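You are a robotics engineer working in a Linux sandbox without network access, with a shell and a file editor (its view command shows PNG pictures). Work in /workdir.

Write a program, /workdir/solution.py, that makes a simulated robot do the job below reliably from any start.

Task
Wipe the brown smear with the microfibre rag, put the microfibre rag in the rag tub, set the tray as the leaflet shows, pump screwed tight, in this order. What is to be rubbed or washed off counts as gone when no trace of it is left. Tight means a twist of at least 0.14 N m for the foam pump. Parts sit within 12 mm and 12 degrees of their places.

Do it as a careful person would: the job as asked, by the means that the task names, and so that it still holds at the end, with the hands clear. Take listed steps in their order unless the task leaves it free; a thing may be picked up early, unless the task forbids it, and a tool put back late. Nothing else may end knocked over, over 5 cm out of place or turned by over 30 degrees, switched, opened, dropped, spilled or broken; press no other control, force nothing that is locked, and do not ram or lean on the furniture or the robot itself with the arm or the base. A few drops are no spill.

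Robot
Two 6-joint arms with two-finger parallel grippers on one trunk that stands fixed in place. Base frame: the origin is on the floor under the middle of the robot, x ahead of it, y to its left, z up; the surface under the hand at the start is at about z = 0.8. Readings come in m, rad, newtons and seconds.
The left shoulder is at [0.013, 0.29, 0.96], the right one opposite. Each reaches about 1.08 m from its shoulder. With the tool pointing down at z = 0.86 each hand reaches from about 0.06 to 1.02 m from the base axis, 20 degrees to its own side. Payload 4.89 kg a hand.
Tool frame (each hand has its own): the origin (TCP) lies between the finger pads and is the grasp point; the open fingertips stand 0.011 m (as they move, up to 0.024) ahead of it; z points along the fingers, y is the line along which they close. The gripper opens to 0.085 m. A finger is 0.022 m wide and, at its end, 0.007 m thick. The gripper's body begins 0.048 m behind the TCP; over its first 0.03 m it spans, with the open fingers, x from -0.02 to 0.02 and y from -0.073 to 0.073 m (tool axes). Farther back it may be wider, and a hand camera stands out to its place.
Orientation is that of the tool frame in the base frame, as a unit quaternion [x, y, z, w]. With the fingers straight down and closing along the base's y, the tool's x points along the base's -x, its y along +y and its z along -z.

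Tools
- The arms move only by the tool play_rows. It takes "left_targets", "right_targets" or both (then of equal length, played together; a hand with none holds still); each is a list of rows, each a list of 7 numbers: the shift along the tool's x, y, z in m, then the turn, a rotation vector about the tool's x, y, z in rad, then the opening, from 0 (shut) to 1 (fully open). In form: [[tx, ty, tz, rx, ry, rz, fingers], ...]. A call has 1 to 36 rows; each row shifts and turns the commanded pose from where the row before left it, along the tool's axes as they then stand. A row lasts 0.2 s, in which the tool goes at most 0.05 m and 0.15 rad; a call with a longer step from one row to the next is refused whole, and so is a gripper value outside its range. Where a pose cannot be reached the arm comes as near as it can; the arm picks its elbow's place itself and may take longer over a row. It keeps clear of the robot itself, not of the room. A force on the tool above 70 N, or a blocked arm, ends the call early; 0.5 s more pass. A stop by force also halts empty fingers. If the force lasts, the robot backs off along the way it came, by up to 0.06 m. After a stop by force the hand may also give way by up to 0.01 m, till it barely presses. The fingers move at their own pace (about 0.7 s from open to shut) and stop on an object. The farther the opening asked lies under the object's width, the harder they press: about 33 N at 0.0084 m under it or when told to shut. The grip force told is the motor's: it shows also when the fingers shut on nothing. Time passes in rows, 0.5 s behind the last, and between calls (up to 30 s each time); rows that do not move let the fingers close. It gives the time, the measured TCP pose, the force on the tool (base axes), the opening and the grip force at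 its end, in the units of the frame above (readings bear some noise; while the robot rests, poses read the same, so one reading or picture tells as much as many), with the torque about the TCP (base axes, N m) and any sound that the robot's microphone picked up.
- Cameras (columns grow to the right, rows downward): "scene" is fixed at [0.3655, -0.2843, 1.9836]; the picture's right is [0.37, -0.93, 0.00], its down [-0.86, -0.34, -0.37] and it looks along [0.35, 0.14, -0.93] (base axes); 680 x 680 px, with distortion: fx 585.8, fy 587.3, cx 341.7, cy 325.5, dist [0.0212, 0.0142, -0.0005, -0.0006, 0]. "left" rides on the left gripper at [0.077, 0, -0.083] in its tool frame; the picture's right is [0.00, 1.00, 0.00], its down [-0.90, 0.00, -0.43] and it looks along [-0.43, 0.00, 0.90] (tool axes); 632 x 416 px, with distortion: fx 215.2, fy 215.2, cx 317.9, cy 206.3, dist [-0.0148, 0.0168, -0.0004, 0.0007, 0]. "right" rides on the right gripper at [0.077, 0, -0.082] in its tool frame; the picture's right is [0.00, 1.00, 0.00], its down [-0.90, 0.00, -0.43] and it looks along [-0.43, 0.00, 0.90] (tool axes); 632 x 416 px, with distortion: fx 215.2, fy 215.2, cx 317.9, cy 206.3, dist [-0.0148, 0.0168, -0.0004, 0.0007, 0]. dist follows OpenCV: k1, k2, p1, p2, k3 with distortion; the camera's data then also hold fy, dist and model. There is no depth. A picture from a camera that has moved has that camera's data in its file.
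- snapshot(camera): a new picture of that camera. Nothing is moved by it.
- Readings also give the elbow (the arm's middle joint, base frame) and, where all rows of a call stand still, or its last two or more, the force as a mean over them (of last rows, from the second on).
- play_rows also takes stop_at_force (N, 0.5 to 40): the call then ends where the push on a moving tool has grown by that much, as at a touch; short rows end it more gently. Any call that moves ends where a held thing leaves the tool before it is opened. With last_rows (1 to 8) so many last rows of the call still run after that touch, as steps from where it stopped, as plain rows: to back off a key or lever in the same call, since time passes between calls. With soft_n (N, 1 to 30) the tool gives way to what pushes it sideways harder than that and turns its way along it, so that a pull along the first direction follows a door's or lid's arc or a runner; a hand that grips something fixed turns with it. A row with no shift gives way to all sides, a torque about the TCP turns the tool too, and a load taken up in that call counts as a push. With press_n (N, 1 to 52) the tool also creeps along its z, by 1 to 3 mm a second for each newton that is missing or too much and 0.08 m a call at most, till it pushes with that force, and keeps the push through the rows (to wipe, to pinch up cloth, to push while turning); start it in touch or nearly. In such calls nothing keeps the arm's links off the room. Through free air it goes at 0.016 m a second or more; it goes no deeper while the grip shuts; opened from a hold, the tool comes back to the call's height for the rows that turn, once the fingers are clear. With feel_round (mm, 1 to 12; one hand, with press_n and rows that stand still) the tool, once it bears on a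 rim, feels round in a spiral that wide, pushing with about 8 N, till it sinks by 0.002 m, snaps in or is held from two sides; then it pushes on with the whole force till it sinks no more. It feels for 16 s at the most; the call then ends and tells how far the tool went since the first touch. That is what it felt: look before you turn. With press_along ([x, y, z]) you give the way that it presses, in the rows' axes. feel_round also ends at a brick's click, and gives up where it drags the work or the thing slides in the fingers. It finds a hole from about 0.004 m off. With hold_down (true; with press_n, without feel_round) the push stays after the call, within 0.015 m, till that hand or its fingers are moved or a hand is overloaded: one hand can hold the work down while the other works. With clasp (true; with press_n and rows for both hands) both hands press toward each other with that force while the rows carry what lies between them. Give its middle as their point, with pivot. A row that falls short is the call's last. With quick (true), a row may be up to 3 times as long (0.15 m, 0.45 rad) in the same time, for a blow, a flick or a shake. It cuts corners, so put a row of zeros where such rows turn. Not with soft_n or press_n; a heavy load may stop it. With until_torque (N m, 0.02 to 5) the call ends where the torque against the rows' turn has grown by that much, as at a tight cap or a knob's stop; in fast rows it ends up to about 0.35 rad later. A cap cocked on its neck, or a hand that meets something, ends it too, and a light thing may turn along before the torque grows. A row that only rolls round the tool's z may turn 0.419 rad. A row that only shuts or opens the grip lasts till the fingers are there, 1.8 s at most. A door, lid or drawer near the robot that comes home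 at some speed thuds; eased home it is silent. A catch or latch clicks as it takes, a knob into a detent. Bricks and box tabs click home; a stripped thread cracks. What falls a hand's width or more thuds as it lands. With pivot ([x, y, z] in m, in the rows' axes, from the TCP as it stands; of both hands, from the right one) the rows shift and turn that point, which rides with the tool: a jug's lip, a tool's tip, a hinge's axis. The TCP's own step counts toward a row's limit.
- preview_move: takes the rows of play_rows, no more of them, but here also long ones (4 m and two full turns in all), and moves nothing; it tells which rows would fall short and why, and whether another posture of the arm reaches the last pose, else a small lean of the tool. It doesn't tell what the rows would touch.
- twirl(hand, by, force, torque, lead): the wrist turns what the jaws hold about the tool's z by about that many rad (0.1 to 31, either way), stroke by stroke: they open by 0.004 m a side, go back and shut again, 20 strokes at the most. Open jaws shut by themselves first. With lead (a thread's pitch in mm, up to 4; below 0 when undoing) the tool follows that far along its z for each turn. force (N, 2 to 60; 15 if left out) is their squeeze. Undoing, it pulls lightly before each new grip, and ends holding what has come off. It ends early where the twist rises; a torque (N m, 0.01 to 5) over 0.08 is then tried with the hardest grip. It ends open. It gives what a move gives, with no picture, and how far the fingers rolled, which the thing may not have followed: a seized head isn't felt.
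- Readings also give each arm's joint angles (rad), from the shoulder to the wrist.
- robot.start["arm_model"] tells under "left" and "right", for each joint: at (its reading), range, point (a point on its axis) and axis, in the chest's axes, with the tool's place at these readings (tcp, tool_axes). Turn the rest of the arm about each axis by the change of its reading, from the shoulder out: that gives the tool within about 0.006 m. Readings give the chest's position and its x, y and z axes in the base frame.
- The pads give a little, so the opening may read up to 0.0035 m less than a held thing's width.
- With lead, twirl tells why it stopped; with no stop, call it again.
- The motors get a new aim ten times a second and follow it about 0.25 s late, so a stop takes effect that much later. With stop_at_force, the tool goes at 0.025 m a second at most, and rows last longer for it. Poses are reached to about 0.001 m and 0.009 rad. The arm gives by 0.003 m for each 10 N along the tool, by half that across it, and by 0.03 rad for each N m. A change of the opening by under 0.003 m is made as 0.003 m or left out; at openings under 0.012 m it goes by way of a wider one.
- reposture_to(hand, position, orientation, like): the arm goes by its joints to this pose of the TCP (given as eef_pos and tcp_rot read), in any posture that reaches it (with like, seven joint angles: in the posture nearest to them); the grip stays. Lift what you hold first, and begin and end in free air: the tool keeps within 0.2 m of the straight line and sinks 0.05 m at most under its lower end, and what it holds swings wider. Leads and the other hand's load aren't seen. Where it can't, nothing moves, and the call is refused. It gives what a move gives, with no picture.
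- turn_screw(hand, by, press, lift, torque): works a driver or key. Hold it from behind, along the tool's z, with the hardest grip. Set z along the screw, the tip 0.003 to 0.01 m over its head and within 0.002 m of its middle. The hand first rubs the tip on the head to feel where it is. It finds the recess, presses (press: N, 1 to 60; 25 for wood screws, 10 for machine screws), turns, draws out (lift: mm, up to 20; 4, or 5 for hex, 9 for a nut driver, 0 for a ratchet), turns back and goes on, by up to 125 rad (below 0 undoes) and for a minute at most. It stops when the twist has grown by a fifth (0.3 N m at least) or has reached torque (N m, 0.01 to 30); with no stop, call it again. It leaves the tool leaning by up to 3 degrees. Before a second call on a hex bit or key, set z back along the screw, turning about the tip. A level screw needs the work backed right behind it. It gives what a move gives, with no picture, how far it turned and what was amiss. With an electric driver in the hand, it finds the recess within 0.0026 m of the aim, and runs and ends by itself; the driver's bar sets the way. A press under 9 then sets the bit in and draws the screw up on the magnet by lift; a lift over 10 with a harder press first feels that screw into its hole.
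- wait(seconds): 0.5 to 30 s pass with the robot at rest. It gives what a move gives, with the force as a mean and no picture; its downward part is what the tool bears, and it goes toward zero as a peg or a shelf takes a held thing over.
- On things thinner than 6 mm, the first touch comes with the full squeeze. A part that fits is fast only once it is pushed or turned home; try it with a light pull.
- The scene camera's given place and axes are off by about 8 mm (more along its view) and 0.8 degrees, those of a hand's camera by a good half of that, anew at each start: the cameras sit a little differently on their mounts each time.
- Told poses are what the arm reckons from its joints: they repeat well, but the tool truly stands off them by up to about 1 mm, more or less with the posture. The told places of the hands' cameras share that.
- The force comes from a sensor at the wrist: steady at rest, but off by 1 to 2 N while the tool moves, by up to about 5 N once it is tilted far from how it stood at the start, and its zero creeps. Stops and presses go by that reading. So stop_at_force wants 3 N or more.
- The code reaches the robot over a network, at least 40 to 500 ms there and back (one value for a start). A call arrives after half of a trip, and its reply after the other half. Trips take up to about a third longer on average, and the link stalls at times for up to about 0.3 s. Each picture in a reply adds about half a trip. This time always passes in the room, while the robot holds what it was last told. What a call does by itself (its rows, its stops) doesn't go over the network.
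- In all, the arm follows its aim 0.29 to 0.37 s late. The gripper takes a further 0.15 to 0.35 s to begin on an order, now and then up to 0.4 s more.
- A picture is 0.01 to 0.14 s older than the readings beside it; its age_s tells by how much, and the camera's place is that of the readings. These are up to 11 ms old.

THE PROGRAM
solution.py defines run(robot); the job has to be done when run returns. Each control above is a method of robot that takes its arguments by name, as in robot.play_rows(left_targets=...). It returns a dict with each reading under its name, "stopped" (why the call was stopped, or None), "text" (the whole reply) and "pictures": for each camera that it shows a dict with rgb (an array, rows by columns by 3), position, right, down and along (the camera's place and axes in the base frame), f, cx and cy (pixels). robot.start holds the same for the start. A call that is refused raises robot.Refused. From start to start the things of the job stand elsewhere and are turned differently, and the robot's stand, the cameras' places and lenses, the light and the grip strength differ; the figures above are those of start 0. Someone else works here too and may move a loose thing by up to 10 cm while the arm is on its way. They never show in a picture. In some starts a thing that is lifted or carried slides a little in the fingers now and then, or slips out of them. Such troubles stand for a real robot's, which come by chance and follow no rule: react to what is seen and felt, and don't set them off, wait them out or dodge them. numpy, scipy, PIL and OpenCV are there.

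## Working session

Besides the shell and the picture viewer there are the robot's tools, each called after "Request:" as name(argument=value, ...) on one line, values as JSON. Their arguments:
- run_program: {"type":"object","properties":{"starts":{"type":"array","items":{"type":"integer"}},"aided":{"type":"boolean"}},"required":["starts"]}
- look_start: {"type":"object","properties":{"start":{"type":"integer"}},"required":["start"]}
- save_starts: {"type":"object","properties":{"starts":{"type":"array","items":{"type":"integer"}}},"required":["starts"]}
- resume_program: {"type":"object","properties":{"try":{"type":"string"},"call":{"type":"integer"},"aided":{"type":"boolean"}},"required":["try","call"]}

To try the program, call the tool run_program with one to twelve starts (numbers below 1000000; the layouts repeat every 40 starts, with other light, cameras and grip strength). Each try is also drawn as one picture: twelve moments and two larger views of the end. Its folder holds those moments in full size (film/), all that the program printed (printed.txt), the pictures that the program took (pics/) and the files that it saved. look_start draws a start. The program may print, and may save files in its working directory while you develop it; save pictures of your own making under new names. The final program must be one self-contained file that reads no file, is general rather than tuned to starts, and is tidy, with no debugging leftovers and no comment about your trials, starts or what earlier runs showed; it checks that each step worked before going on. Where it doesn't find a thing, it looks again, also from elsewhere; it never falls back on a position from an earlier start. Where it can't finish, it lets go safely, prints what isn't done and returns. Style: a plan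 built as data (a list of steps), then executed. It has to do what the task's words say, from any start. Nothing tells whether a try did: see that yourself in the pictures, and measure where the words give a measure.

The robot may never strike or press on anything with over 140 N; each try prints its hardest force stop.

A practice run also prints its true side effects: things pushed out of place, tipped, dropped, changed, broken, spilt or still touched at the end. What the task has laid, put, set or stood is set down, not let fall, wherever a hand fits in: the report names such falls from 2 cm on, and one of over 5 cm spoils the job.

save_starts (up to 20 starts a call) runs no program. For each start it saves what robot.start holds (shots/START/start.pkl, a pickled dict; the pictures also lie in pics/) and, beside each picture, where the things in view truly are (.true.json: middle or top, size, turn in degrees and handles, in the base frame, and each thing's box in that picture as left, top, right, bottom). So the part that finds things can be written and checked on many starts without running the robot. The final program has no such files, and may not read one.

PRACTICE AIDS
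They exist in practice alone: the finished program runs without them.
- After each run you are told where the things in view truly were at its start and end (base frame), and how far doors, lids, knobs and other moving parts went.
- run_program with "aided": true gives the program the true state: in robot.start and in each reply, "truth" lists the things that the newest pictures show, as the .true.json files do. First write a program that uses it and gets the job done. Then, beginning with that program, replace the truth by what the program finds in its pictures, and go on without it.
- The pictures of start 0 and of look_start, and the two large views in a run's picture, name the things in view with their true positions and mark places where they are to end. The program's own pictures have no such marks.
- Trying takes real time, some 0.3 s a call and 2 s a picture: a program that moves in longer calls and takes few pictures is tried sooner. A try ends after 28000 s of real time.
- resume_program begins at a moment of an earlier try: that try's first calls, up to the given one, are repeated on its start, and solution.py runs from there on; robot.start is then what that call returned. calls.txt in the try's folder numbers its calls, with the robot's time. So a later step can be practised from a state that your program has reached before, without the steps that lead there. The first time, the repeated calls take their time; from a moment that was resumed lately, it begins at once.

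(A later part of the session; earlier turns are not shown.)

```bash
cd /workdir && ls src && wc -l src/* && ls runs 2>/dev/null | tail -20; ls | head -100
```

```text
a_geometry.py
b_models.py
c_views.py
d_fitting.py
e_arms.py
f_scene.py
g_planning.py
h_skills.py
i_job.py
    93 src/a_geometry.py
   194 src/b_models.py
   155 src/c_views.py
   302 src/d_fitting.py
   144 src/e_arms.py
   312 src/f_scene.py
   360 src/g_planning.py
   301 src/h_skills.py
   445 src/i_job.py
  2306 total
050_start2033
050_start2039
051_start1402
052_start2041
052_start2045
052_start2050
052_start2054
052_start2059
052_start2064
052_start2070
052_start2076
053_start2082
053_start2087
053_start2092
053_start2095
053_start2100
053_start2105
053_start2111
053_start2117
054_start2105
__pycache__
base.py
beliefs.pkl
cal.pkl
cal2.pkl
col.pkl
crop.py
d1.pkl
d2.pkl
dev.py
dev2.py
e1.py
ed.py
ends_052.txt
ev.sh
fin.py
final_050.py
final_052.py
fixed.pkl
kin.py
lg.py
lint.py
m0.txt
m1.txt
meas.py
mk.py
mkprobe.py
mock.py
mont.py
o.sh
pics
rt.py
runs
shape.py
shots
show.py
slide.py
solution.py
src
src_bak27
src_bak46
src_old
start0
t1.py
t10.py
t11.py
t12.py
t13.py
t14.py
t15.py
t16.py
t17.py
t18.py
t19.py
t2.py
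t20.py
t21.py
t22.py
t3.py
t30.py
t31.py
t32.py
t33.py
t34.py
t35.py
t36.py
t37.py
t38.py
t39.py
t4.py
t40.py
t41.py
t42.py
t43.py
t44.py
t45.py
t46.py
t47.py
t48.py
t49.py
t5.py
t50.py
t51.py
t52.py
t53.py
t54.py
t55.py
t56.py
t57.py
t58.py
t59.py
t6.py
t60.py
t61.py
t7.py
t8.py
t9.py
truth.py
util.py
```

```bash
cd /workdir && cat src/i_job.py
```

```text
# ------------------------------------------------------------------ the job

KINDS = {"tray": "tray", "leaflet": "leaflet", "tub": "tub", "stand": "stand", "bottle": "bottle",
         "block": "block", "dish": "dish", "soap": "soap", "pump": "pump",
         "orange miniature": "orange", "blue miniature": "blue", "pink miniature": "pink",
         "right glass": "glass", "left glass": "glass", "right cover": "cover", "left cover": "cover"}

# Each part's place: on what, where on it, and how deep within it.
SEATS = {
    "bottle": ("tray", shift(*BOTTLE_MARK, TRAY_FLOOR), 0.0),
    "pump": ("bottle", shift(z=0.021), 0.104),
    "dish": ("tray", shift(z=TRAY_FLOOR), 0.0),
    "soap": ("dish", shift(z=DISH_FLOOR), 0.012),
    "right glass": ("tray", shift(GLASS_MARK[0], -GLASS_MARK[1], TRAY_FLOOR), 0.0),
    "left glass": ("tray", shift(*GLASS_MARK, TRAY_FLOOR), 0.0),
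    "right cover": ("right glass", shift(z=0.071), 0.014),
    "left cover": ("left glass", shift(z=0.071), 0.014),
    "block": ("tray", shift(*BLOCK_MARK, TRAY_FLOOR), 0.0),
    "orange miniature": ("block", shift(0, HOLE_PITCH, HOLE_FLOOR), 0.019),
    "blue miniature": ("block", shift(0, 0, HOLE_FLOOR), 0.019),
    "pink miniature": ("block", shift(0, -HOLE_PITCH, HOLE_FLOOR), 0.019),
}
LOOSE_PARTS = [name for name in SEATS if name != "pump"]

# Views of the whole counter (hand, x, y, yaw, pitch), and of the tray (hand, yaw, pitch).
OVERVIEW = [("left", .45, .25, 0, .07), ("right", .48, -.45, 0, .07), ("right", .89, -.58, 0, .45),
            ("right", .85, -.25, -.17, .42), ("left", .87, .28, .09, .45), ("left", .83, .05, .17, .42)]
TRAY_VIEWS = [("left", 1.22, .15), ("left", -1.4, .32), ("right", -1.22, .15), ("right", 1.4, .32)]

RAG_PAINTS, RAG_OPENING, RAG_ROOM = ("rag", "purple", "leaf"), 0.06, 0.025
PINCH_HEIGHT, RAG_CARRIED = COUNTER + 0.03, COUNTER + 0.17
LANE, WIPING_PUSH = 0.025, 8.0
SCREWING_PUSH, TIGHT, ROLL_RANGE = 10.0, 0.25, 2.8
THREAD_PITCH, THREAD_TURN = 0.004, 3 * np.pi


def raised(points, height):
    points = np.asarray(points)
    return np.concatenate([points, np.full(points.shape[:-1] + (1,), height)], -1)


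class Job(Worker):
    """The steps of the job. Each can be tried again after a setback, and ends only when seen to be done."""

    def __init__(self, robot):
        super().__init__(robot, KINDS)
        self.rag, self.screwed = None, 0.0
        self.dragged = {"tray": np.zeros(3), "tub": np.zeros(3)}

    def survey(self):
        """Calibrate the cameras on the tray, and find the counter's edges, the things, the smear and the rag."""
        scene, tray, views = self.scene, self.scene["tray"], []

        def gaze(hand, tool):
            if len(views) > 1:
                self.make_way_for(hand)
            self.travel(hand, tool)
            views.append(self.arms.view(hand))

        for hand, x, y, yaw, pitch in OVERVIEW:
            self.arms.opening[hand] = FULL_OPENING
            gaze(hand, gazing((x, y, COUNTER), yaw, pitch, 0.43))
        scene.measure_counter(views)
        scene.locate(tray, views)
        if tray.pose is None:
            raise Setback("the tray is not to be seen")
        scene.locate(scene["leaflet"], views)
        for hand, yaw, pitch in TRAY_VIEWS:
            leans = np.linspace(0, 0.6, 7)
            tools = pose(tray.middle) @ spin("y", -leans) @ gazing((0, 0, 0), yaw, pitch, 0.32)
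            gaze(hand, tools[np.argmin(2 * leans + strain(hand, tools))])
        close = views[len(OVERVIEW):]
        tray.move_to(calibrate(views, marks_aligned(close, tray.pose)))
        scene.measure_counter(views[:len(OVERVIEW)])
        for thing in list(scene.things.values())[1:]:
            scene.locate(thing, views)
        scene.locate_smear(views)
        self.rag = scene.patch_of(close, RAG_PAINTS, COUNTER + 0.012, but=[tray])
        if not len(scene.smear) or not len(self.rag):
            raise Setback("the smear or the rag is not to be seen")
        views.clear()
        for thing in scene.things.values():
            if thing.lost:
                self.find(thing)

    def gap_to_smear(self, thing, poses):
        """How near a thing in these poses comes to the smear, seen from above."""
        points = apply(inverse(poses), raised(self.scene.smear[::3], COUNTER + 0.01))
        gaps = np.min([part.distance(points.reshape(-1, 3)) for part in thing.model.solids], axis=0)
        return gaps.reshape(points.shape[:-1]).min(-1)

    def in_the_way(self, things, room):
        return [thing for thing in things if thing.pose is not None and self.gap_to_smear(thing, thing.pose) < room]

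    def clear_smear(self):
        """Move aside what stands on the smear, or so near that the rag would sweep it along."""
        scene = self.scene
        parts = [scene[name] for name in SEATS]
        for _ in range(12):
            if loose := self.in_the_way(parts, RAG_SWEEP):
                thing = max(loose, key=lambda thing: thing.model.height)
                self.bring(thing, self.aside(thing, 2))
                continue
            scene.locate_smear([self.inspect(raised(scene.smear.mean(0), COUNTER))])
            if covering := self.in_the_way([scene[name] for name in self.dragged], 0.012):
                self.dragged[covering[0].name] += self.drag(covering[0], self.way_off_smear(covering[0]))
            elif not self.in_the_way(parts, RAG_SWEEP):
                return
        raise Setback("the smear cannot be got clear")

    def way_off_smear(self, thing):
        """The short pull that takes the tray or the tub farthest from the smear without meeting anything."""
        ways = 0.04 * SPOKES[::5 if thing.name == "tray" else 45] @ thing.pose[:3, :3].T
        moved = pose(ways) @ thing.pose
        shells = apply(moved, thing.model.corners)
        free = self.scene.gaps(shells, 0.0, [thing])[:, 1:].min(-1) > 0.005
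        return ways[np.argmax(free + self.gap_to_smear(thing, moved))]

    def see_rag(self, view):
        self.rag = self.scene.patch_of([view], RAG_PAINTS, COUNTER + 0.015, but=[self.scene["tray"], self.scene["tub"]])
        return len(self.rag) > 300

    def find_rag(self):
        last_seen = [raised(self.rag.mean(0), COUNTER)] if len(self.rag) else []
        for spot in last_seen + [self.scene["tray"].middle] + SWEEP[::-1]:
            if self.see_rag(self.inspect(spot, distance=0.38)):
                return
        raise Setback("the rag is nowhere to be seen")

    def plan_pinch(self):
        """The hand, and the tool's pose, for pinching the rag across its middle and taking it to the tub."""
        middle = self.rag.mean(0)
        along = heading(np.linalg.svd(self.rag - middle, full_matrices=False)[2][0])
        inner = self.rag[np.argsort(norm(self.rag - middle))[[0, 20, 50, 90, 140, 200]]]
        options = []
        for hand in HANDS:
            onward = self.planner.stance(hand, [raised(self.scene["tub"].middle[:2], PINCH_HEIGHT + 0.02)], 0.03)[0]
            for point in raised(inner, PINCH_HEIGHT):
                cost, turn = self.planner.stance(hand, [point], RAG_OPENING, along + ENDS)
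                options.append((cost + onward + 20 * norm(point[:2] - middle), hand, pose(point) @ turn))
        cost, hand, tool = min(options, key=lambda option: option[0])
        if np.isinf(cost):
            raise Setback("the rag is out of reach")
        return hand, tool

    def take_rag(self):
        """Pinch the rag up from wherever it lies."""
        for _ in range(5):
            if self.has_rag:
                return
            if len(self.rag) <= 300:
                self.find_rag()
            hand, tool = self.plan_pinch()
            middle = self.rag.mean(0)
            self.make_way_for(hand)
            self.arms.opening[hand] = RAG_OPENING
            self.travel(hand, shift(z=0.15) @ tool)
            if not self.see_rag(self.look(hand)) or norm(self.rag.mean(0) - middle) > 0.02:
                continue
            self.go(hand, shift(z=0.025) @ tool, pace=0.025)
            self.go(hand, shift(z=-0.025) @ tool, pace=0.004, stop_at_force=TOUCH)
            self.arms.set_fingers(hand, 0.0, rows=9, press_n=5, press_along=(-tool[2, :3]).tolist())
            self.hand, self.has_rag, self.rag = hand, True, self.rag[:1]
            self.go(hand, shift(z=RAG_CARRIED - PINCH_HEIGHT) @ tool, pace=0.025)
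        raise Setback("the rag could not be taken")

    def lanes(self, stain):
        """The ends of strokes that cover a stain and keep clear of the things round it."""
        grid = GRID.reshape(-1, 2)
        grid = grid[norm(grid - stain.mean(0)) < 0.2]
        grid = grid[cdist(grid, stain[::3]).min(1) < 0.02]
        grid = grid[self.scene.gaps(raised(grid, COUNTER + 0.015)[:, None], 0.0)[:, 1:].min(-1) > RAG_ROOM]
        low, high = stain[:, 0].min(), stain[:, 0].max()
        count = int((high - low) / LANE) + 1
        lanes = [grid[np.abs(grid[:, 0] - low - (k + 0.5) / count * (high - low)) < GRID_STEP] for k in range(count)]
        return [lane[[lane[:, 1].argmin(), lane[:, 1].argmax()]] for lane in lanes if len(lane)]

    def rub(self, stain):
        """Press the rag on the counter and go to and fro over a stain, lane by lane and back again."""
        hand, lanes = self.hand, self.lanes(stain)
        if not lanes:
            raise Setback("the rag cannot be brought to what is left of the smear")
        points = np.vstack([stain.mean(0), *(lane[[0, 1, 0]] for lane in lanes + lanes[::-1]), stain.mean(0)])
        cost, turn = self.planner.stance(hand, raised(np.concatenate(lanes), PINCH_HEIGHT), 0.01)
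        if np.isinf(cost):
            raise Setback("the smear is out of reach")
        start = pose(raised(points[0], PINCH_HEIGHT)) @ turn
        self.make_way_for(hand)
        self.travel(hand, shift(z=RAG_CARRIED - PINCH_HEIGHT) @ start)
        self.go(hand, shift(z=0.025) @ start, pace=0.025)
        self.go(hand, shift(z=-0.02) @ start, pace=0.004, stop_at_force=TOUCH)
        strokes = pose(raised(points[1:], self.arms.tool(hand)[2, 3])) @ turn
        stopped = self.go(hand, *strokes, pace=0.02, press_n=WIPING_PUSH, press_along=(-turn[2, :3]).tolist())
        self.go(hand, shift(z=RAG_CARRIED - PINCH_HEIGHT) @ self.arms.tool(hand), pace=0.025)
        if stopped:
            raise Setback(f"the wiping was cut short: {stopped}")

    def hold_over(self, thing):
        """Bring the rag over the middle of the tub or the tray, along its length. Gives the pose for letting go."""
        point = raised(thing.middle[:2], PINCH_HEIGHT + 0.02)
        yaws = heading(thing.pose[:3, 0]) + np.add.outer(ENDS, [-0.3, 0, 0.3]).ravel()
        cost, turn = self.planner.stance(self.hand, [point], 0.05, yaws)
        if np.isinf(cost):
            raise NoWay(f"{thing} is out of reach")
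        self.make_way_for(self.hand)
        self.travel(self.hand, pose(raised(point[:2], RAG_CARRIED + 0.01)) @ turn)
        return pose(point) @ turn

    def traces_left(self):
        """Hold the rag aside, on its own hand's side if that will do, and look for traces with the other hand."""
        scene = self.scene
        for thing in sorted((scene["tub"], scene["tray"]), key=lambda thing: -SIDE[self.hand] * thing.middle[1]):
            with suppress(NoWay):
                self.hold_over(thing)
                return scene.traces(self.inspect(raised(scene.smear.mean(0), COUNTER), pitch=0.3))
        raise Setback("the smear's place cannot be seen")

    def wipe_smear(self):
        """Rub till no trace is to be seen."""
        stain = self.scene.smear
        for _ in range(2):
            self.take_rag()
            self.rub(stain)
            stain = self.traces_left()
            if not len(stain):
                self.scene.smear = stain
                return
        raise Setback("traces of the smear are left")

    def stow_rag(self):
        """Lower the rag into the tub and see that it lies within the rim."""
        tub = self.scene["tub"]
        for _ in range(4):
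            self.take_rag()
            tool, aimed = self.hold_over(tub), tub.middle
            if not self.scene.track(tub, self.look(self.hand)):
                self.find(tub)
            if norm(tub.middle - aimed) > 0.01:
                continue
            self.go(self.hand, shift(z=0.03) @ tool, pace=0.015)
            self.go(self.hand, tool, pace=0.005, stop_at_force=TOUCH)
            self.has_rag = False
            self.arms.set_fingers(self.hand, 0.05)
            self.go(self.hand, shift(z=0.12) @ tool, pace=0.015)
            view = self.inspect(tub.middle, pitch=0.0)
            if self.scene.track(tub, view) and self.see_rag(view):
                offsets = np.abs(apply(inverse(tub.pose), raised(self.rag, COUNTER)))[:, :2]
                if np.mean((offsets < tub.model.corners.max(0)[:2]).all(1)) > 0.9:
                    return
        raise Setback("the rag does not lie in the tub")

    def put_back(self, name):
        """Draw the tray or the tub back if it had to make way for the wiping."""
        for _ in range(3):
            if norm(self.dragged[name]) < 0.02:
                return
            self.dragged[name] += self.drag(self.scene[name], -self.dragged[name])
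        raise Setback(f"the {name} is not back in its place")

    def goal_of(self, name):
        support, place, sink = SEATS[name]
        places = place @ spin("z", ANY_SIDE) if name == "pump" else self.scene[name].model.alike(place)
        return Goal(places, self.scene[support], sink)

    def seat(self, name, goal=None):
        """Bring a part to its place, after what it rests on."""
        thing, goal = self.scene[name], goal or self.goal_of(name)
        if goal.support.name in SEATS and name != "pump":
            self.seat(goal.support.name)
        self.bring(thing, goal)
        if thing.model.symmetry == 2 and (inverse(goal.poses[0]) @ thing.pose)[0, 0] < 0:
            thing.pose = thing.pose @ spin("z", np.pi)

    def stand_bottle(self):
        """Stand the bottle on its mark or, if the hands could not screw the pump on there, at the tray's front."""
        tray, places = self.scene["tray"], shift([BOTTLE_MARK[0], -0.094], 0, TRAY_FLOOR)
        on_mark, at_front = (self.planner.steadying(tray.pose @ place)[0] for place in places)
        self.seat("bottle", Goal(places[1:] if on_mark > at_front + 2.5 else places[:1], tray))

    def insert_pump(self):
        """Take a close look at how the pump lies, and at its stand if that is near, and put it in the bottle."""
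        pump, stand = self.scene["pump"], self.scene["stand"]
        self.stand_bottle()
        self.screwed, views = 0.0, self.find(pump)
        if norm(stand.middle - pump.middle) < 0.13:
            self.scene.locate(stand, views, within=0.11)
        self.seat("pump")

    def screw_pump(self):
        """One hand steadies the bottle; the other turns the collar, stroke by stroke, till it is tight."""
        bottle, pump = self.scene["bottle"], self.scene["pump"]
        if bottle.lost:
            self.find(bottle)
        if not self.goal_of("pump").met_by(pump) or not bottle.upright:
            self.insert_pump()
        cost, hand, tool = self.planner.steadying(bottle.pose)
        if np.isinf(cost):
            raise Setback("the two hands cannot get at the bottle")
        driver, aimed = other(hand), bottle.pose
        self.travel(driver, PARKED[driver])
        self.arms.opening[hand] = opening = self.planner.opening(hand, tool, 0.054)
        self.travel(hand, tool @ shift(z=-STAND_OFF))
        if not self.scene.track(bottle, self.look(hand)) or norm((bottle.pose - aimed)[:3, 3]) > 0.008:
            raise Setback("the bottle is not where it was")
        self.close_on(hand, bottle, pose((bottle.pose - aimed)[:3, 3]) @ tool, 0.054, STEADYING.squeeze)
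        try:
            self.tighten(driver)
        finally:
            self.withdraw(hand, opening)
            self.travel(hand, PARKED[hand])

    def collar_grip(self, hand, sense):
        """The grip on the collar, clear of the nozzle, that leaves most room to turn; and that room."""
        bottle, pump = self.scene["bottle"], self.scene["pump"]
        foot = raised((bottle.pose + 2 * pump.pose)[:2, 3] / 3, pump.pose[2, 3])
        tools = pose(foot) @ spin("z", heading(pump.pose[:3, 0]) + ENDS) @ COLLAR_GRIP
        rooms = ROLL_RANGE - sense * Posture(hand, tools).roll
        best = np.argmax(rooms * (rooms < 2 * ROLL_RANGE))
        return tools[best], rooms[best]

    def stroke(self, hand, angle, screwing):
        """Grip the collar, turn it by up to an angle and let go. Gives the turn made and the twist at its end.

        When `screwing`, the hand follows the thread and stops at a good twist. Else it holds the pump clear of it.
        """
        arms, pump = self.arms, self.scene["pump"]
        tool, room = self.collar_grip(hand, np.sign(angle))
        self.travel(hand, tool @ shift(z=-STAND_OFF))
        self.close_on(hand, pump, tool, COLLAR_WIDTH, GRASPS["pump"].squeeze)
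        start, idle = arms.tool(hand), arms.torque(hand)[2]
        angle = np.clip(angle, -room, room)
        angles = np.r_[0, 0, 0, np.linspace(0, angle, int(abs(angle) / ROW_TURN) + 2)]
        if screwing:
            stopped = arms.follow(hand, spin("z", angles) @ shift(z=angles * THREAD_PITCH / (2 * np.pi)),
                                  press_n=SCREWING_PUSH, until_torque=TIGHT)
            for _ in range(12 * bool(stopped)):
                arms.follow(hand, spin("z", np.array([0, 0.02, 0.02, 0.02])))
                if arms.torque(hand)[2] - idle > TIGHT:
                    break
        else:
            lifts = np.r_[0, np.full(len(angles) - 2, -0.007), 0]
            arms.follow(hand, shift(z=lifts) @ spin("z", np.r_[angles[1:], angle]))
        twist = arms.torque(hand)[2] - idle
        turned = Posture(hand, arms.tool(hand)).roll - Posture(hand, start).roll
        pump.move_to(arms.tool(hand) @ inverse(start) @ pump.pose)
        self.withdraw(hand, COLLAR_OPENING)
        return turned, twist

    def aim_nozzle(self, hand):
        """Turn the loose pump so that the thread will leave its nozzle at the front."""
        bottle, pump = self.scene["bottle"], self.scene["pump"]
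        for _ in range(4):
            self.travel(hand, self.collar_grip(hand, 1)[0] @ shift(z=-STAND_OFF))
            pump.votes = 0.1 * pump.votes
            if not self.scene.track(pump, self.look(hand)):
                raise Setback("the pump is not in the bottle")
            amiss = wrap(heading(pump.pose[:3, 0]) - heading(bottle.pose[:3, 0]) - THREAD_TURN)
            if self.screwed or abs(amiss) < 0.045:
                return
            self.stroke(hand, amiss, screwing=False)

    def tighten(self, hand):
        """Screw the pump home. If it binds early, undo it and begin again."""
        self.arms.opening[hand] = COLLAR_OPENING
        self.aim_nozzle(hand)
        for _ in range(10):
            turned, twist = self.stroke(hand, THREAD_TURN, screwing=True)
            self.screwed += turned
            if twist > TIGHT and self.screwed > THREAD_TURN - 1.0:
                print(f"the pump is tight after {self.screwed:.1f} rad, under a twist of {twist:.2f} N m")
                return
            if twist > TIGHT:
                while self.screwed > 0.1:
                    self.screwed += min(self.stroke(hand, -self.screwed, screwing=True)[0], -0.1)
                self.screwed = 0.0
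                raise Setback("the pump has bound before it was home")
        raise Setback("the pump does not get tight")

    def check_tray(self):
        """Look at the finished tray from two sides, and mend what is amiss."""
        for side in (np.pi - 0.9, np.pi + 0.9):
            view = self.inspect(self.scene["tray"].middle, side, 0.45, 0.33)
            for name in ("tray", *SEATS):
                if self.scene.agreement(self.scene[name], view)[1] > 0.4:
                    self.scene.track(self.scene[name], view)
        for name in LOOSE_PARTS:
            self.seat(name)

    def let_go(self):
        """Set down whatever is held, on the free counter or else where it was taken from."""
        if self.held:
            try:
                self.put(self.aside(self.held, 4))
            except Setback:
                if self.held:
                    self.put(Goal(self.origin[None]))

    def park(self):
        self.let_go()
        if self.has_rag:
            self.stow_rag()
        for hand in sorted(HANDS, key=lambda hand: self.arms.tool(hand)[2, 3]):
            self.travel(hand, PARKED[hand])


Step = namedtuple("Step", "purpose action arguments", defaults=[()])
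PLAN = [
    Step("find the things", Job.survey),
    Step("clear the smear", Job.clear_smear),
    Step("wipe the smear", Job.wipe_smear),
    Step("put the rag in the tub", Job.stow_rag),
    Step("leave the tub in its place", Job.put_back, ("tub",)),
    Step("leave the tray in its place", Job.put_back, ("tray",)),
    Step("stand the bottle on the tray", Job.stand_bottle),
    Step("put the pump in the bottle", Job.insert_pump),
    Step("screw the pump tight", Job.screw_pump),
    *(Step(f"put the {name} in its place", Job.seat, (name,)) for name in LOOSE_PARTS),
    Step("check the tray", Job.check_tray),
    Step("clear the hands", Job.park),
]
TRIES = 6


def carry_out(job, step):
    """Try a step till it is done. Says whether it is."""
    for _ in range(TRIES):
        try:
            job.let_go()
            step.action(job, *step.arguments)
            print(f"done: {step.purpose}")
            return True
        except (Setback, job.arms.robot.Refused, ValueError, LookupError, cv2.error) as setback:
            print(f"setback ({step.purpose}): {setback}")
    return False


def run(robot):
    job, undone = Job(robot), []
    for step in PLAN:
        if (PLAN[0] in undone and step is not PLAN[-1]) or not carry_out(job, step):
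            undone.append(step)
    for step in undone:
        print(f"NOT DONE: {step.purpose}")
```

```bash
cd /workdir && cat src/f_scene.py
```

```text
# ------------------------------------------------------------------ the scene

FAR, RAG_SWEEP = 0.04, 0.08
DOUBTFUL, CONVINCING, SMEAR_FITS = 0.0, 0.3, 0.45
HEAD = 0.152 * UP
LIGHT_KINDS = MODELS.keys() - {"tray", "tub", "leaflet", "stand", "pump"}
SLIDING, WIDE_REACHES = freedom([0.008, 0.008, 0], [0, 0, 0.18]), (10, 7, 5, 3, 2, 2)
GRID_STEP = 0.003
GRID = np.stack([*np.meshgrid(np.arange(0.15, 1.4, GRID_STEP), np.arange(-1.05, 0.85, GRID_STEP), indexing="ij")], -1)


class Thing:
    """A thing of the job: where it is believed to be, and what is known of its label.

    It is `lost` when a picture has shown that it is no longer there.
    """

    def __init__(self, name, kind):
        self.name, self.kind, self.model = name, kind, MODELS[kind]
        self.pose, self.lost = None, True
        self.riders = []
        self.reaches = WIDE_REACHES if self.model.reach > 0.1 else (5, 3, 2, 2)
        self.votes = np.zeros(len(ROUND))

    def __str__(self):
        return "the " + self.name

    @property
    def middle(self):
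        return self.model.middle(self.pose)

    @property
    def upright(self):
        return lean(self.pose) < 0.35

    @property
    def rests(self):
        """The ways in which it may be set down: upright if it is, or else in any way that it can lie."""
        return self.model.rests[1:] if self.kind == "pump" else self.model.rests[:1 if self.upright else None]

    def move_to(self, where):
        """Believe the thing, with all that rides on it, to have been moved to a new pose."""
        for rider in self.riders:
            rider.move_to(where @ inverse(self.pose) @ rider.pose)
        self.pose, self.lost = where, False

    def play(self, views=1):
        """The motions by which the believed pose may be wrong.

        Things slide and turn where they rest. A cover may sit cocked on its glass.
        The pump may lie anyhow, but that takes two views to tell.
        """
        if self.kind == "cover" and self.pose[2, 3] > COUNTER + 0.04:
            return freedom(0.003, [0.15, 0.15, 0])
        if self.kind == "pump" and views > 1:
            return freedom(0.004, [0.1, 0.1, 0], self.pose[:3, :3])
        turns = self.model.symmetry > 1 or self.model.reach > 0.1 or not self.upright
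        return freedom([0.004, 0.004, 0], [0, 0, turns * min(0.15, 0.006 / self.model.reach)])

    def find_front(self, evidence):
        """Add what the views show of the label or nozzle to what was seen before, and turn the pose to it."""
        if not self.model.label and self.kind != "pump":
            return
        for entry in evidence:
            votes = (label_votes if self.model.label else nozzle_votes)(entry, self.pose)
            self.votes = self.votes + votes * (0.2 / norm(entry.view.eye - self.middle)) ** 2
        turn = front_of(self.votes)[0] - np.pi
        self.pose, self.votes = self.pose @ spin("z", turn), np.roll(self.votes, -round(turn / ROUND[1]))


class Scene:
    """All that is known of the counter and the things on it."""

    def __init__(self, kinds):
        self.things = {name: Thing(name, kind) for name, kind in kinds.items()}
        self.low, self.high = np.array([0.2, -1.0]), np.array([1.2, 0.8])
        self.smear = np.zeros((0, 2))

    def __getitem__(self, name):
        return self.things[name]

    def known(self, but=()):
        return [thing for thing in self.things.values() if thing.pose is not None and thing not in but]

    def on_counter(self, points, inset=0.0):
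        x, y, low, high = points[..., 0], points[..., 1], self.low + inset, self.high - inset
        return (x > low[0]) & (x < high[0]) & (y > low[1]) & (y < high[1])

    def solids(self, but=()):
        return [(part, thing.pose) for thing in self.known(but) for part in thing.model.solids]

    def gaps(self, centres, radii, but=()):
        """For each set of balls, how far it stays from the counter, the walls and each thing."""
        found = [centres[..., 2] - COUNTER, self.high[0] - centres[..., 0], self.high[1] - centres[..., 1]]
        found = [(gap - radii).min(-1) for gap in found]
        for thing in self.known(but):
            gap = np.broadcast_to(radii + FAR, centres.shape[:-1]).copy()
            near = norm(centres - thing.middle) < thing.model.reach + gap
            local = apply(inverse(thing.pose), centres[near])
            gap[near] = np.min([part.distance(local) for part in thing.model.solids], axis=0)
            found.append((gap - radii).min(-1))
        return np.stack(found, -1).clip(max=FAR)

    def plan_view(self, views, picture, level=COUNTER, but=None):
        """The mean over the views of `picture(view)` at the grid's points, where it is seen."""
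        points = np.concatenate([GRID, np.full(GRID.shape[:2] + (1,), level)], -1)
        screens = [] if but is None else self.solids(but)
        total, weight = 0.0, 1e-3
        for view in views:
            pixels = view.project(points)
            seen = sampled((~(view.unseen | covered(view, screens, 3))).astype(np.float32), pixels) > 0.99
            seen = seen / norm(points - view.eye) ** 3
            total, weight = total + seen * sampled(picture(view), pixels), weight + seen
        return total / weight, weight > 0.1

    def patch_of(self, views, paints, level, but):
        """The grid's points in the largest patch that has these paints."""
        chance = self.plan_view(views, lambda view: view.chance(paints), level, but)[0]
        inside = (chance > 0.4) & self.on_counter(GRID, 0.02)
        inside = cv2.morphologyEx(inside.astype(np.uint8), cv2.MORPH_OPEN, np.ones((3, 3)))
        count, patches = cv2.connectedComponents(cv2.dilate(inside, np.ones((5, 5))))
        sizes = np.bincount(patches[inside > 0], minlength=count + 1)
        return GRID[(patches == sizes.argmax()) & (inside > 0)]

    def locate_smear(self, views):
        """Lay the smear's outline where the counter is darker within it than round it. Gives how well it fits."""
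        dark, seen = self.plan_view(views, lambda view: view.shade.clip(0, 0.4) * view.chance(GROUND), but=())
        corners = (SMEAR_OUTLINE[:, ::-1] / GRID_STEP + 40.5).astype(np.int32)
        shape = cv2.fillConvexPoly(np.zeros((81, 81), np.float32), corners, 1)
        rim = cv2.dilate(shape, np.ones((13, 13))) - shape
        darker = (dark / 0.2 - 1) * (seen & self.on_counter(GRID, 0.04))
        fit = cv2.filter2D(darker, -1, shape / shape.sum() - rim / rim.sum())
        centre = GRID.reshape(-1, 2)[fit.argmax()]
        if fit.max() > SMEAR_FITS:
            self.smear = centre + (np.argwhere(shape) - 40) * GRID_STEP
        return fit.max()

    def traces(self, view):
        """The points on and round the smear's place that look darker than the counter next to them."""
        shade = view.shade.clip(0)
        spots = cv2.morphologyEx(shade, cv2.MORPH_TOPHAT, np.ones((35, 35))) > 0.11
        spots &= ~(view.unseen | covered(view, self.solids(), 5))
        spots = cv2.morphologyEx(spots.astype(np.uint8), cv2.MORPH_OPEN, np.ones((2, 3)))
        points = view.on_level(view.camera.pixels[spots > 0], COUNTER)[:, :2]
        return points[cdist(points, self.smear[::3]).min(1) < 0.008]

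    def measure_counter(self, views):
        """Find the counter's four edges; walls stand at the far one and the left one."""
        rises = np.zeros((2,) + GRID.shape[:2])
        for view in views:
            light, seen = self.plan_view([view], lambda view: view.light)
            seen = cv2.erode(seen.astype(np.uint8), np.ones((5, 5)))
            rises += seen * np.clip(np.gradient(blurred(light, 1.0)), -0.04, 0.04)
        for axis, places, splits in ((0, GRID[:, 0, 0], (0.5, 1.0)), (1, GRID[0, :, 1], (-0.6, 0.45))):
            rise = rises[axis].sum(1 - axis)
            self.low[axis] = places[np.argmax(rise * (places < splits[0]))]
            self.high[axis] = places[np.argmin(rise * (places > splits[1]))]

    def agreement(self, thing, view):
        """How well a view from near and above bears out the believed pose, and how much of the thing it would show."""
        pixel, sight = view.project(thing.middle), view.eye - thing.middle
        if norm(sight) > min(0.5, 2 * sight[2]) or np.any((pixel < 0) | (pixel > view.camera.shape[::-1])):
            return 0.0, 0.0
        return np.ravel(scores(self.evidence(thing, [view], thing.pose), thing.pose[None]))

    def review(self, view, but=()):
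        """Check the things of the job against a new view, and follow those that were moved."""
        for thing in self.known([*but, self["stand"], self["leaflet"]]):
            score, sight = self.agreement(thing, view)
            if sight > 0.6 and (thing.lost or score < DOUBTFUL
                                and backing(self.evidence(thing, [view], thing.pose), thing.pose) < UNBACKED):
                self.track(thing, view)

    def locate(self, thing, views, within=np.inf, tumbled=False):
        """Search the views for a thing, also where it was, and say whether it is found."""
        where, score = self.search(thing, views, within, tumbled)
        hinted = bool(score > CONVINCING / 2)
        starts = [where] * hinted + [thing.pose] * (thing.pose is not None)
        if starts:
            thing.move_to(starts[0])
            evidence = self.evidence(thing, views, thing.pose)
            where, backed = best_fit(evidence, starts, thing.play(len(views)), thing.reaches)
            if tumbled and len(views) > 1 and thing.kind in LIGHT_KINDS and backed < 0.8:
                where, backed = propped(evidence, where, backed, thing.reaches)
            found = score > CONVINCING or backed > (UNBACKED if hinted else WELL_BACKED)
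            thing.move_to(where if found else starts[-1])
            thing.lost, thing.votes = not found, np.zeros(len(ROUND))
            thing.find_front(evidence)
        return not thing.lost

    def rivals(self, thing):
        """The things that may hide a thing or take up its place. The pump may lie across flat ones."""
        return [rival for rival in self.known([thing, self["tray"]])
                if not rival.lost and (thing.kind != "pump" or rival.middle[2] > COUNTER + 0.02)]

    def evidence(self, thing, views, where=None):
        """The views' evidence of a thing, less what other things would hide of it in a pose, or else anywhere."""
        def hides(part, place, eye):
            return where is None or (norm((place @ part.middle)[:3, 3] - eye) < norm(thing.model.middle(where) - eye)
                                     and apply(place, part.corners)[:, 2].max() > thing.model.middle(where)[2])

        parts = [(part, rival.pose) for rival in self.rivals(thing) for part in rival.model.solids]
        found = []
        for view in views:
            masked = covered(view, [entry for entry in parts if hides(*entry, view.eye)])
            if thing.kind in ("pump", "bottle"):
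                masked &= view.chance([thing.model.key]) < 0.5
            if where is None:
                masked |= ~self.on_counter(view.on_level(view.camera.pixels, COUNTER))
            found.append(Evidence(view, thing.model, masked, 0.3 * (where is None)))
        return found

    def plausible(self, thing, poses):
        """Whether the thing would be on the counter in these poses, and not inside another."""
        middles = thing.model.middle(poses)
        if thing.name == "leaflet":
            return self.on_counter(middles) & (poses[:, 0, 0] > 0.85) & (poses[:, 0, 3] > self["tray"].middle[0])
        harmless = self.known(self.rivals(thing))
        return self.on_counter(middles) & (self.gaps(middles[:, None], 0.005, harmless).min(-1) > 0)

    def search(self, thing, views, within=np.inf, tumbled=False):
        """Look for a thing in the views, within a distance of where it was. Gives its pose and score."""
        model, evidence = thing.model, self.evidence(thing, views)
        tumbled |= thing.name == "pump"

        def allowed(poses):
            near = thing.pose is None or norm((model.middle(poses) - thing.middle)[:, :2]) < within
            return self.plausible(thing, poses) & near

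        rests = model.rests if tumbled else model.rests[:1]
        poses = np.concatenate([proposals(entry, rests, COUNTER, 3000 // len(views)) for entry in evidence])
        poses = poses[allowed(poses)]
        if not len(poses):
            return None, -1.0
        size = 0.004 + 0.08 * model.reach
        where = climb(evidence, poses[::1 + len(poses) // 800], freedom([size, size, 0], [0, 0, 0.3]), allowed)
        tray = self["tray"]
        if thing is not tray and norm((model.middle(where) - tray.middle)[:2]) < 0.14:
            where = shift(z=TRAY_FLOOR) @ where
        if thing.name == "stand":
            where = best_fit(evidence, where @ spin("z", ROUND[:90:9]), SLIDING, WIDE_REACHES)[0]
        if thing.name in ("stand", "leaflet"):
            shakes = 0.6 * RANDOM.normal(size=(int(200 * model.reach), 6)) @ freedom([size, size, 0], [0, 0, 0.17]).T
            where = best_fit(evidence, [where, *nudged(where, shakes, model.centre)], SLIDING, WIDE_REACHES)[0]
        elif thing is tray:
            where = marks_aligned(views, where)
        elif thing.name != "pump" and lean(where) > 0.35:
            turned = nudged(where, [0, 0, 0, 0, 0, np.pi], model.centre)
            starts = [start @ shift(z=0.012 * k) for k in (0, -1, 1, -2, 2) for start in (where, turned)]
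            where = best_fit(self.evidence(thing, views, where), starts, SLIDING, WIDE_REACHES)[0]
        elif thing.name == "pump" and len(views) > 1:
            head = where[:3, :3] @ HEAD + where[:3, 3]
            heads = head + np.multiply.outer(np.linspace(-0.03, 0.1, 14), views[-1].eye - head)[:, None]
            turns = Rotation.random(150, rng=RANDOM).as_rotvec()
            poses = np.concatenate([[where], (pose(heads, turns) @ pose(-HEAD)).reshape(-1, 4, 4)])
            where = climb(evidence, poses, freedom(0.005, 0.2), lambda p: model.lowest(p) > COUNTER - 0.004, 9)
        return where, scores(evidence, where[None])[0][0]

    def track(self, thing, view, glimpse=0.0):
        """Follow a thing that should be about where it was, and say whether it is still known.

        A view that would show less of it than the share `glimpse` is not enough to give it up.
        A covered glass shows too faintly to be measured, and is wherever its cover is.
        """
        for cover in thing.riders if thing.kind == "glass" else ():
            if self.track(cover, view) and cover.middle[2] > thing.middle[2]:
                thing.pose, thing.lost = shift(*(cover.middle - thing.middle)[:2]) @ thing.pose, False
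                return True
        evidence, start = self.evidence(thing, [view], thing.pose), thing.pose
        sight = scores(evidence, start[None])[1][0]
        if sight < 0.15 or (thing.lost and thing.kind == "pump"):
            return not thing.lost

        def starts():
            yield start
            yield climb(evidence, start[None].repeat(6, 0), 2 * thing.play())
            where, score = self.search(thing, [view], within=0.14)
            if score > CONVINCING:
                yield where

        where, backed = best_fit(evidence, starts(), thing.play(), thing.reaches, 0.2 * (not thing.lost))
        moved = norm(thing.model.middle(where) - thing.middle)
        if backed < (WELL_BACKED if thing.lost or moved > 0.012 else UNBACKED):
            thing.lost = thing.lost or sight > glimpse
            return not thing.lost
        if moved > 0.012:
            print(f"{thing} is {moved:.3f} m from where it was")
            thing.move_to(where)
            thing.votes = np.zeros(len(ROUND))
        thing.pose, thing.lost = where, moved > 0.012 and thing.kind == "pump"
        thing.find_front(evidence)
        return not thing.lost

    def track_in_hand(self, thing, views):
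        """Measure how a held thing sits. It is only taken to have slid or turned where that fits clearly better.

        The first view is that of the hand which holds it.
        """
        evidence, tool, reaches = [Evidence(view, thing.model) for view in views], views[0].tool, (6, 4, 3, 2)
        where, backed = best_fit(evidence, [thing.pose], freedom([0.0015, 0.0015, 0], 0), reaches)
        slides = RANDOM.normal(size=(24, 6)) @ freedom([0.006, 0, 0.006], [0, 0.15, 0], tool[:3, :3]).T
        slides = np.vstack([slides * np.linspace(0, 1.5, len(slides))[:, None],
                            np.outer(np.arange(0.01, 0.045, 0.005), np.r_[-UP, 0, 0, 0])])
        starts = nudged(thing.pose, slides, apply(inverse(thing.pose), tool[None, :3, 3])[0])
        askew = 0.005 if len(views) == 1 else 0.02
        play = freedom([0.002, 0.0006, 0.002], [askew, 0.03, askew], tool[:3, :3])
        slid, better = best_fit(evidence, starts, play, reaches, 0.2)
        if max(backed, better) > UNBACKED:
            thing.move_to(slid if better > backed + 0.07 * (thing.kind != "pump") else where)
            thing.find_front(evidence)
```

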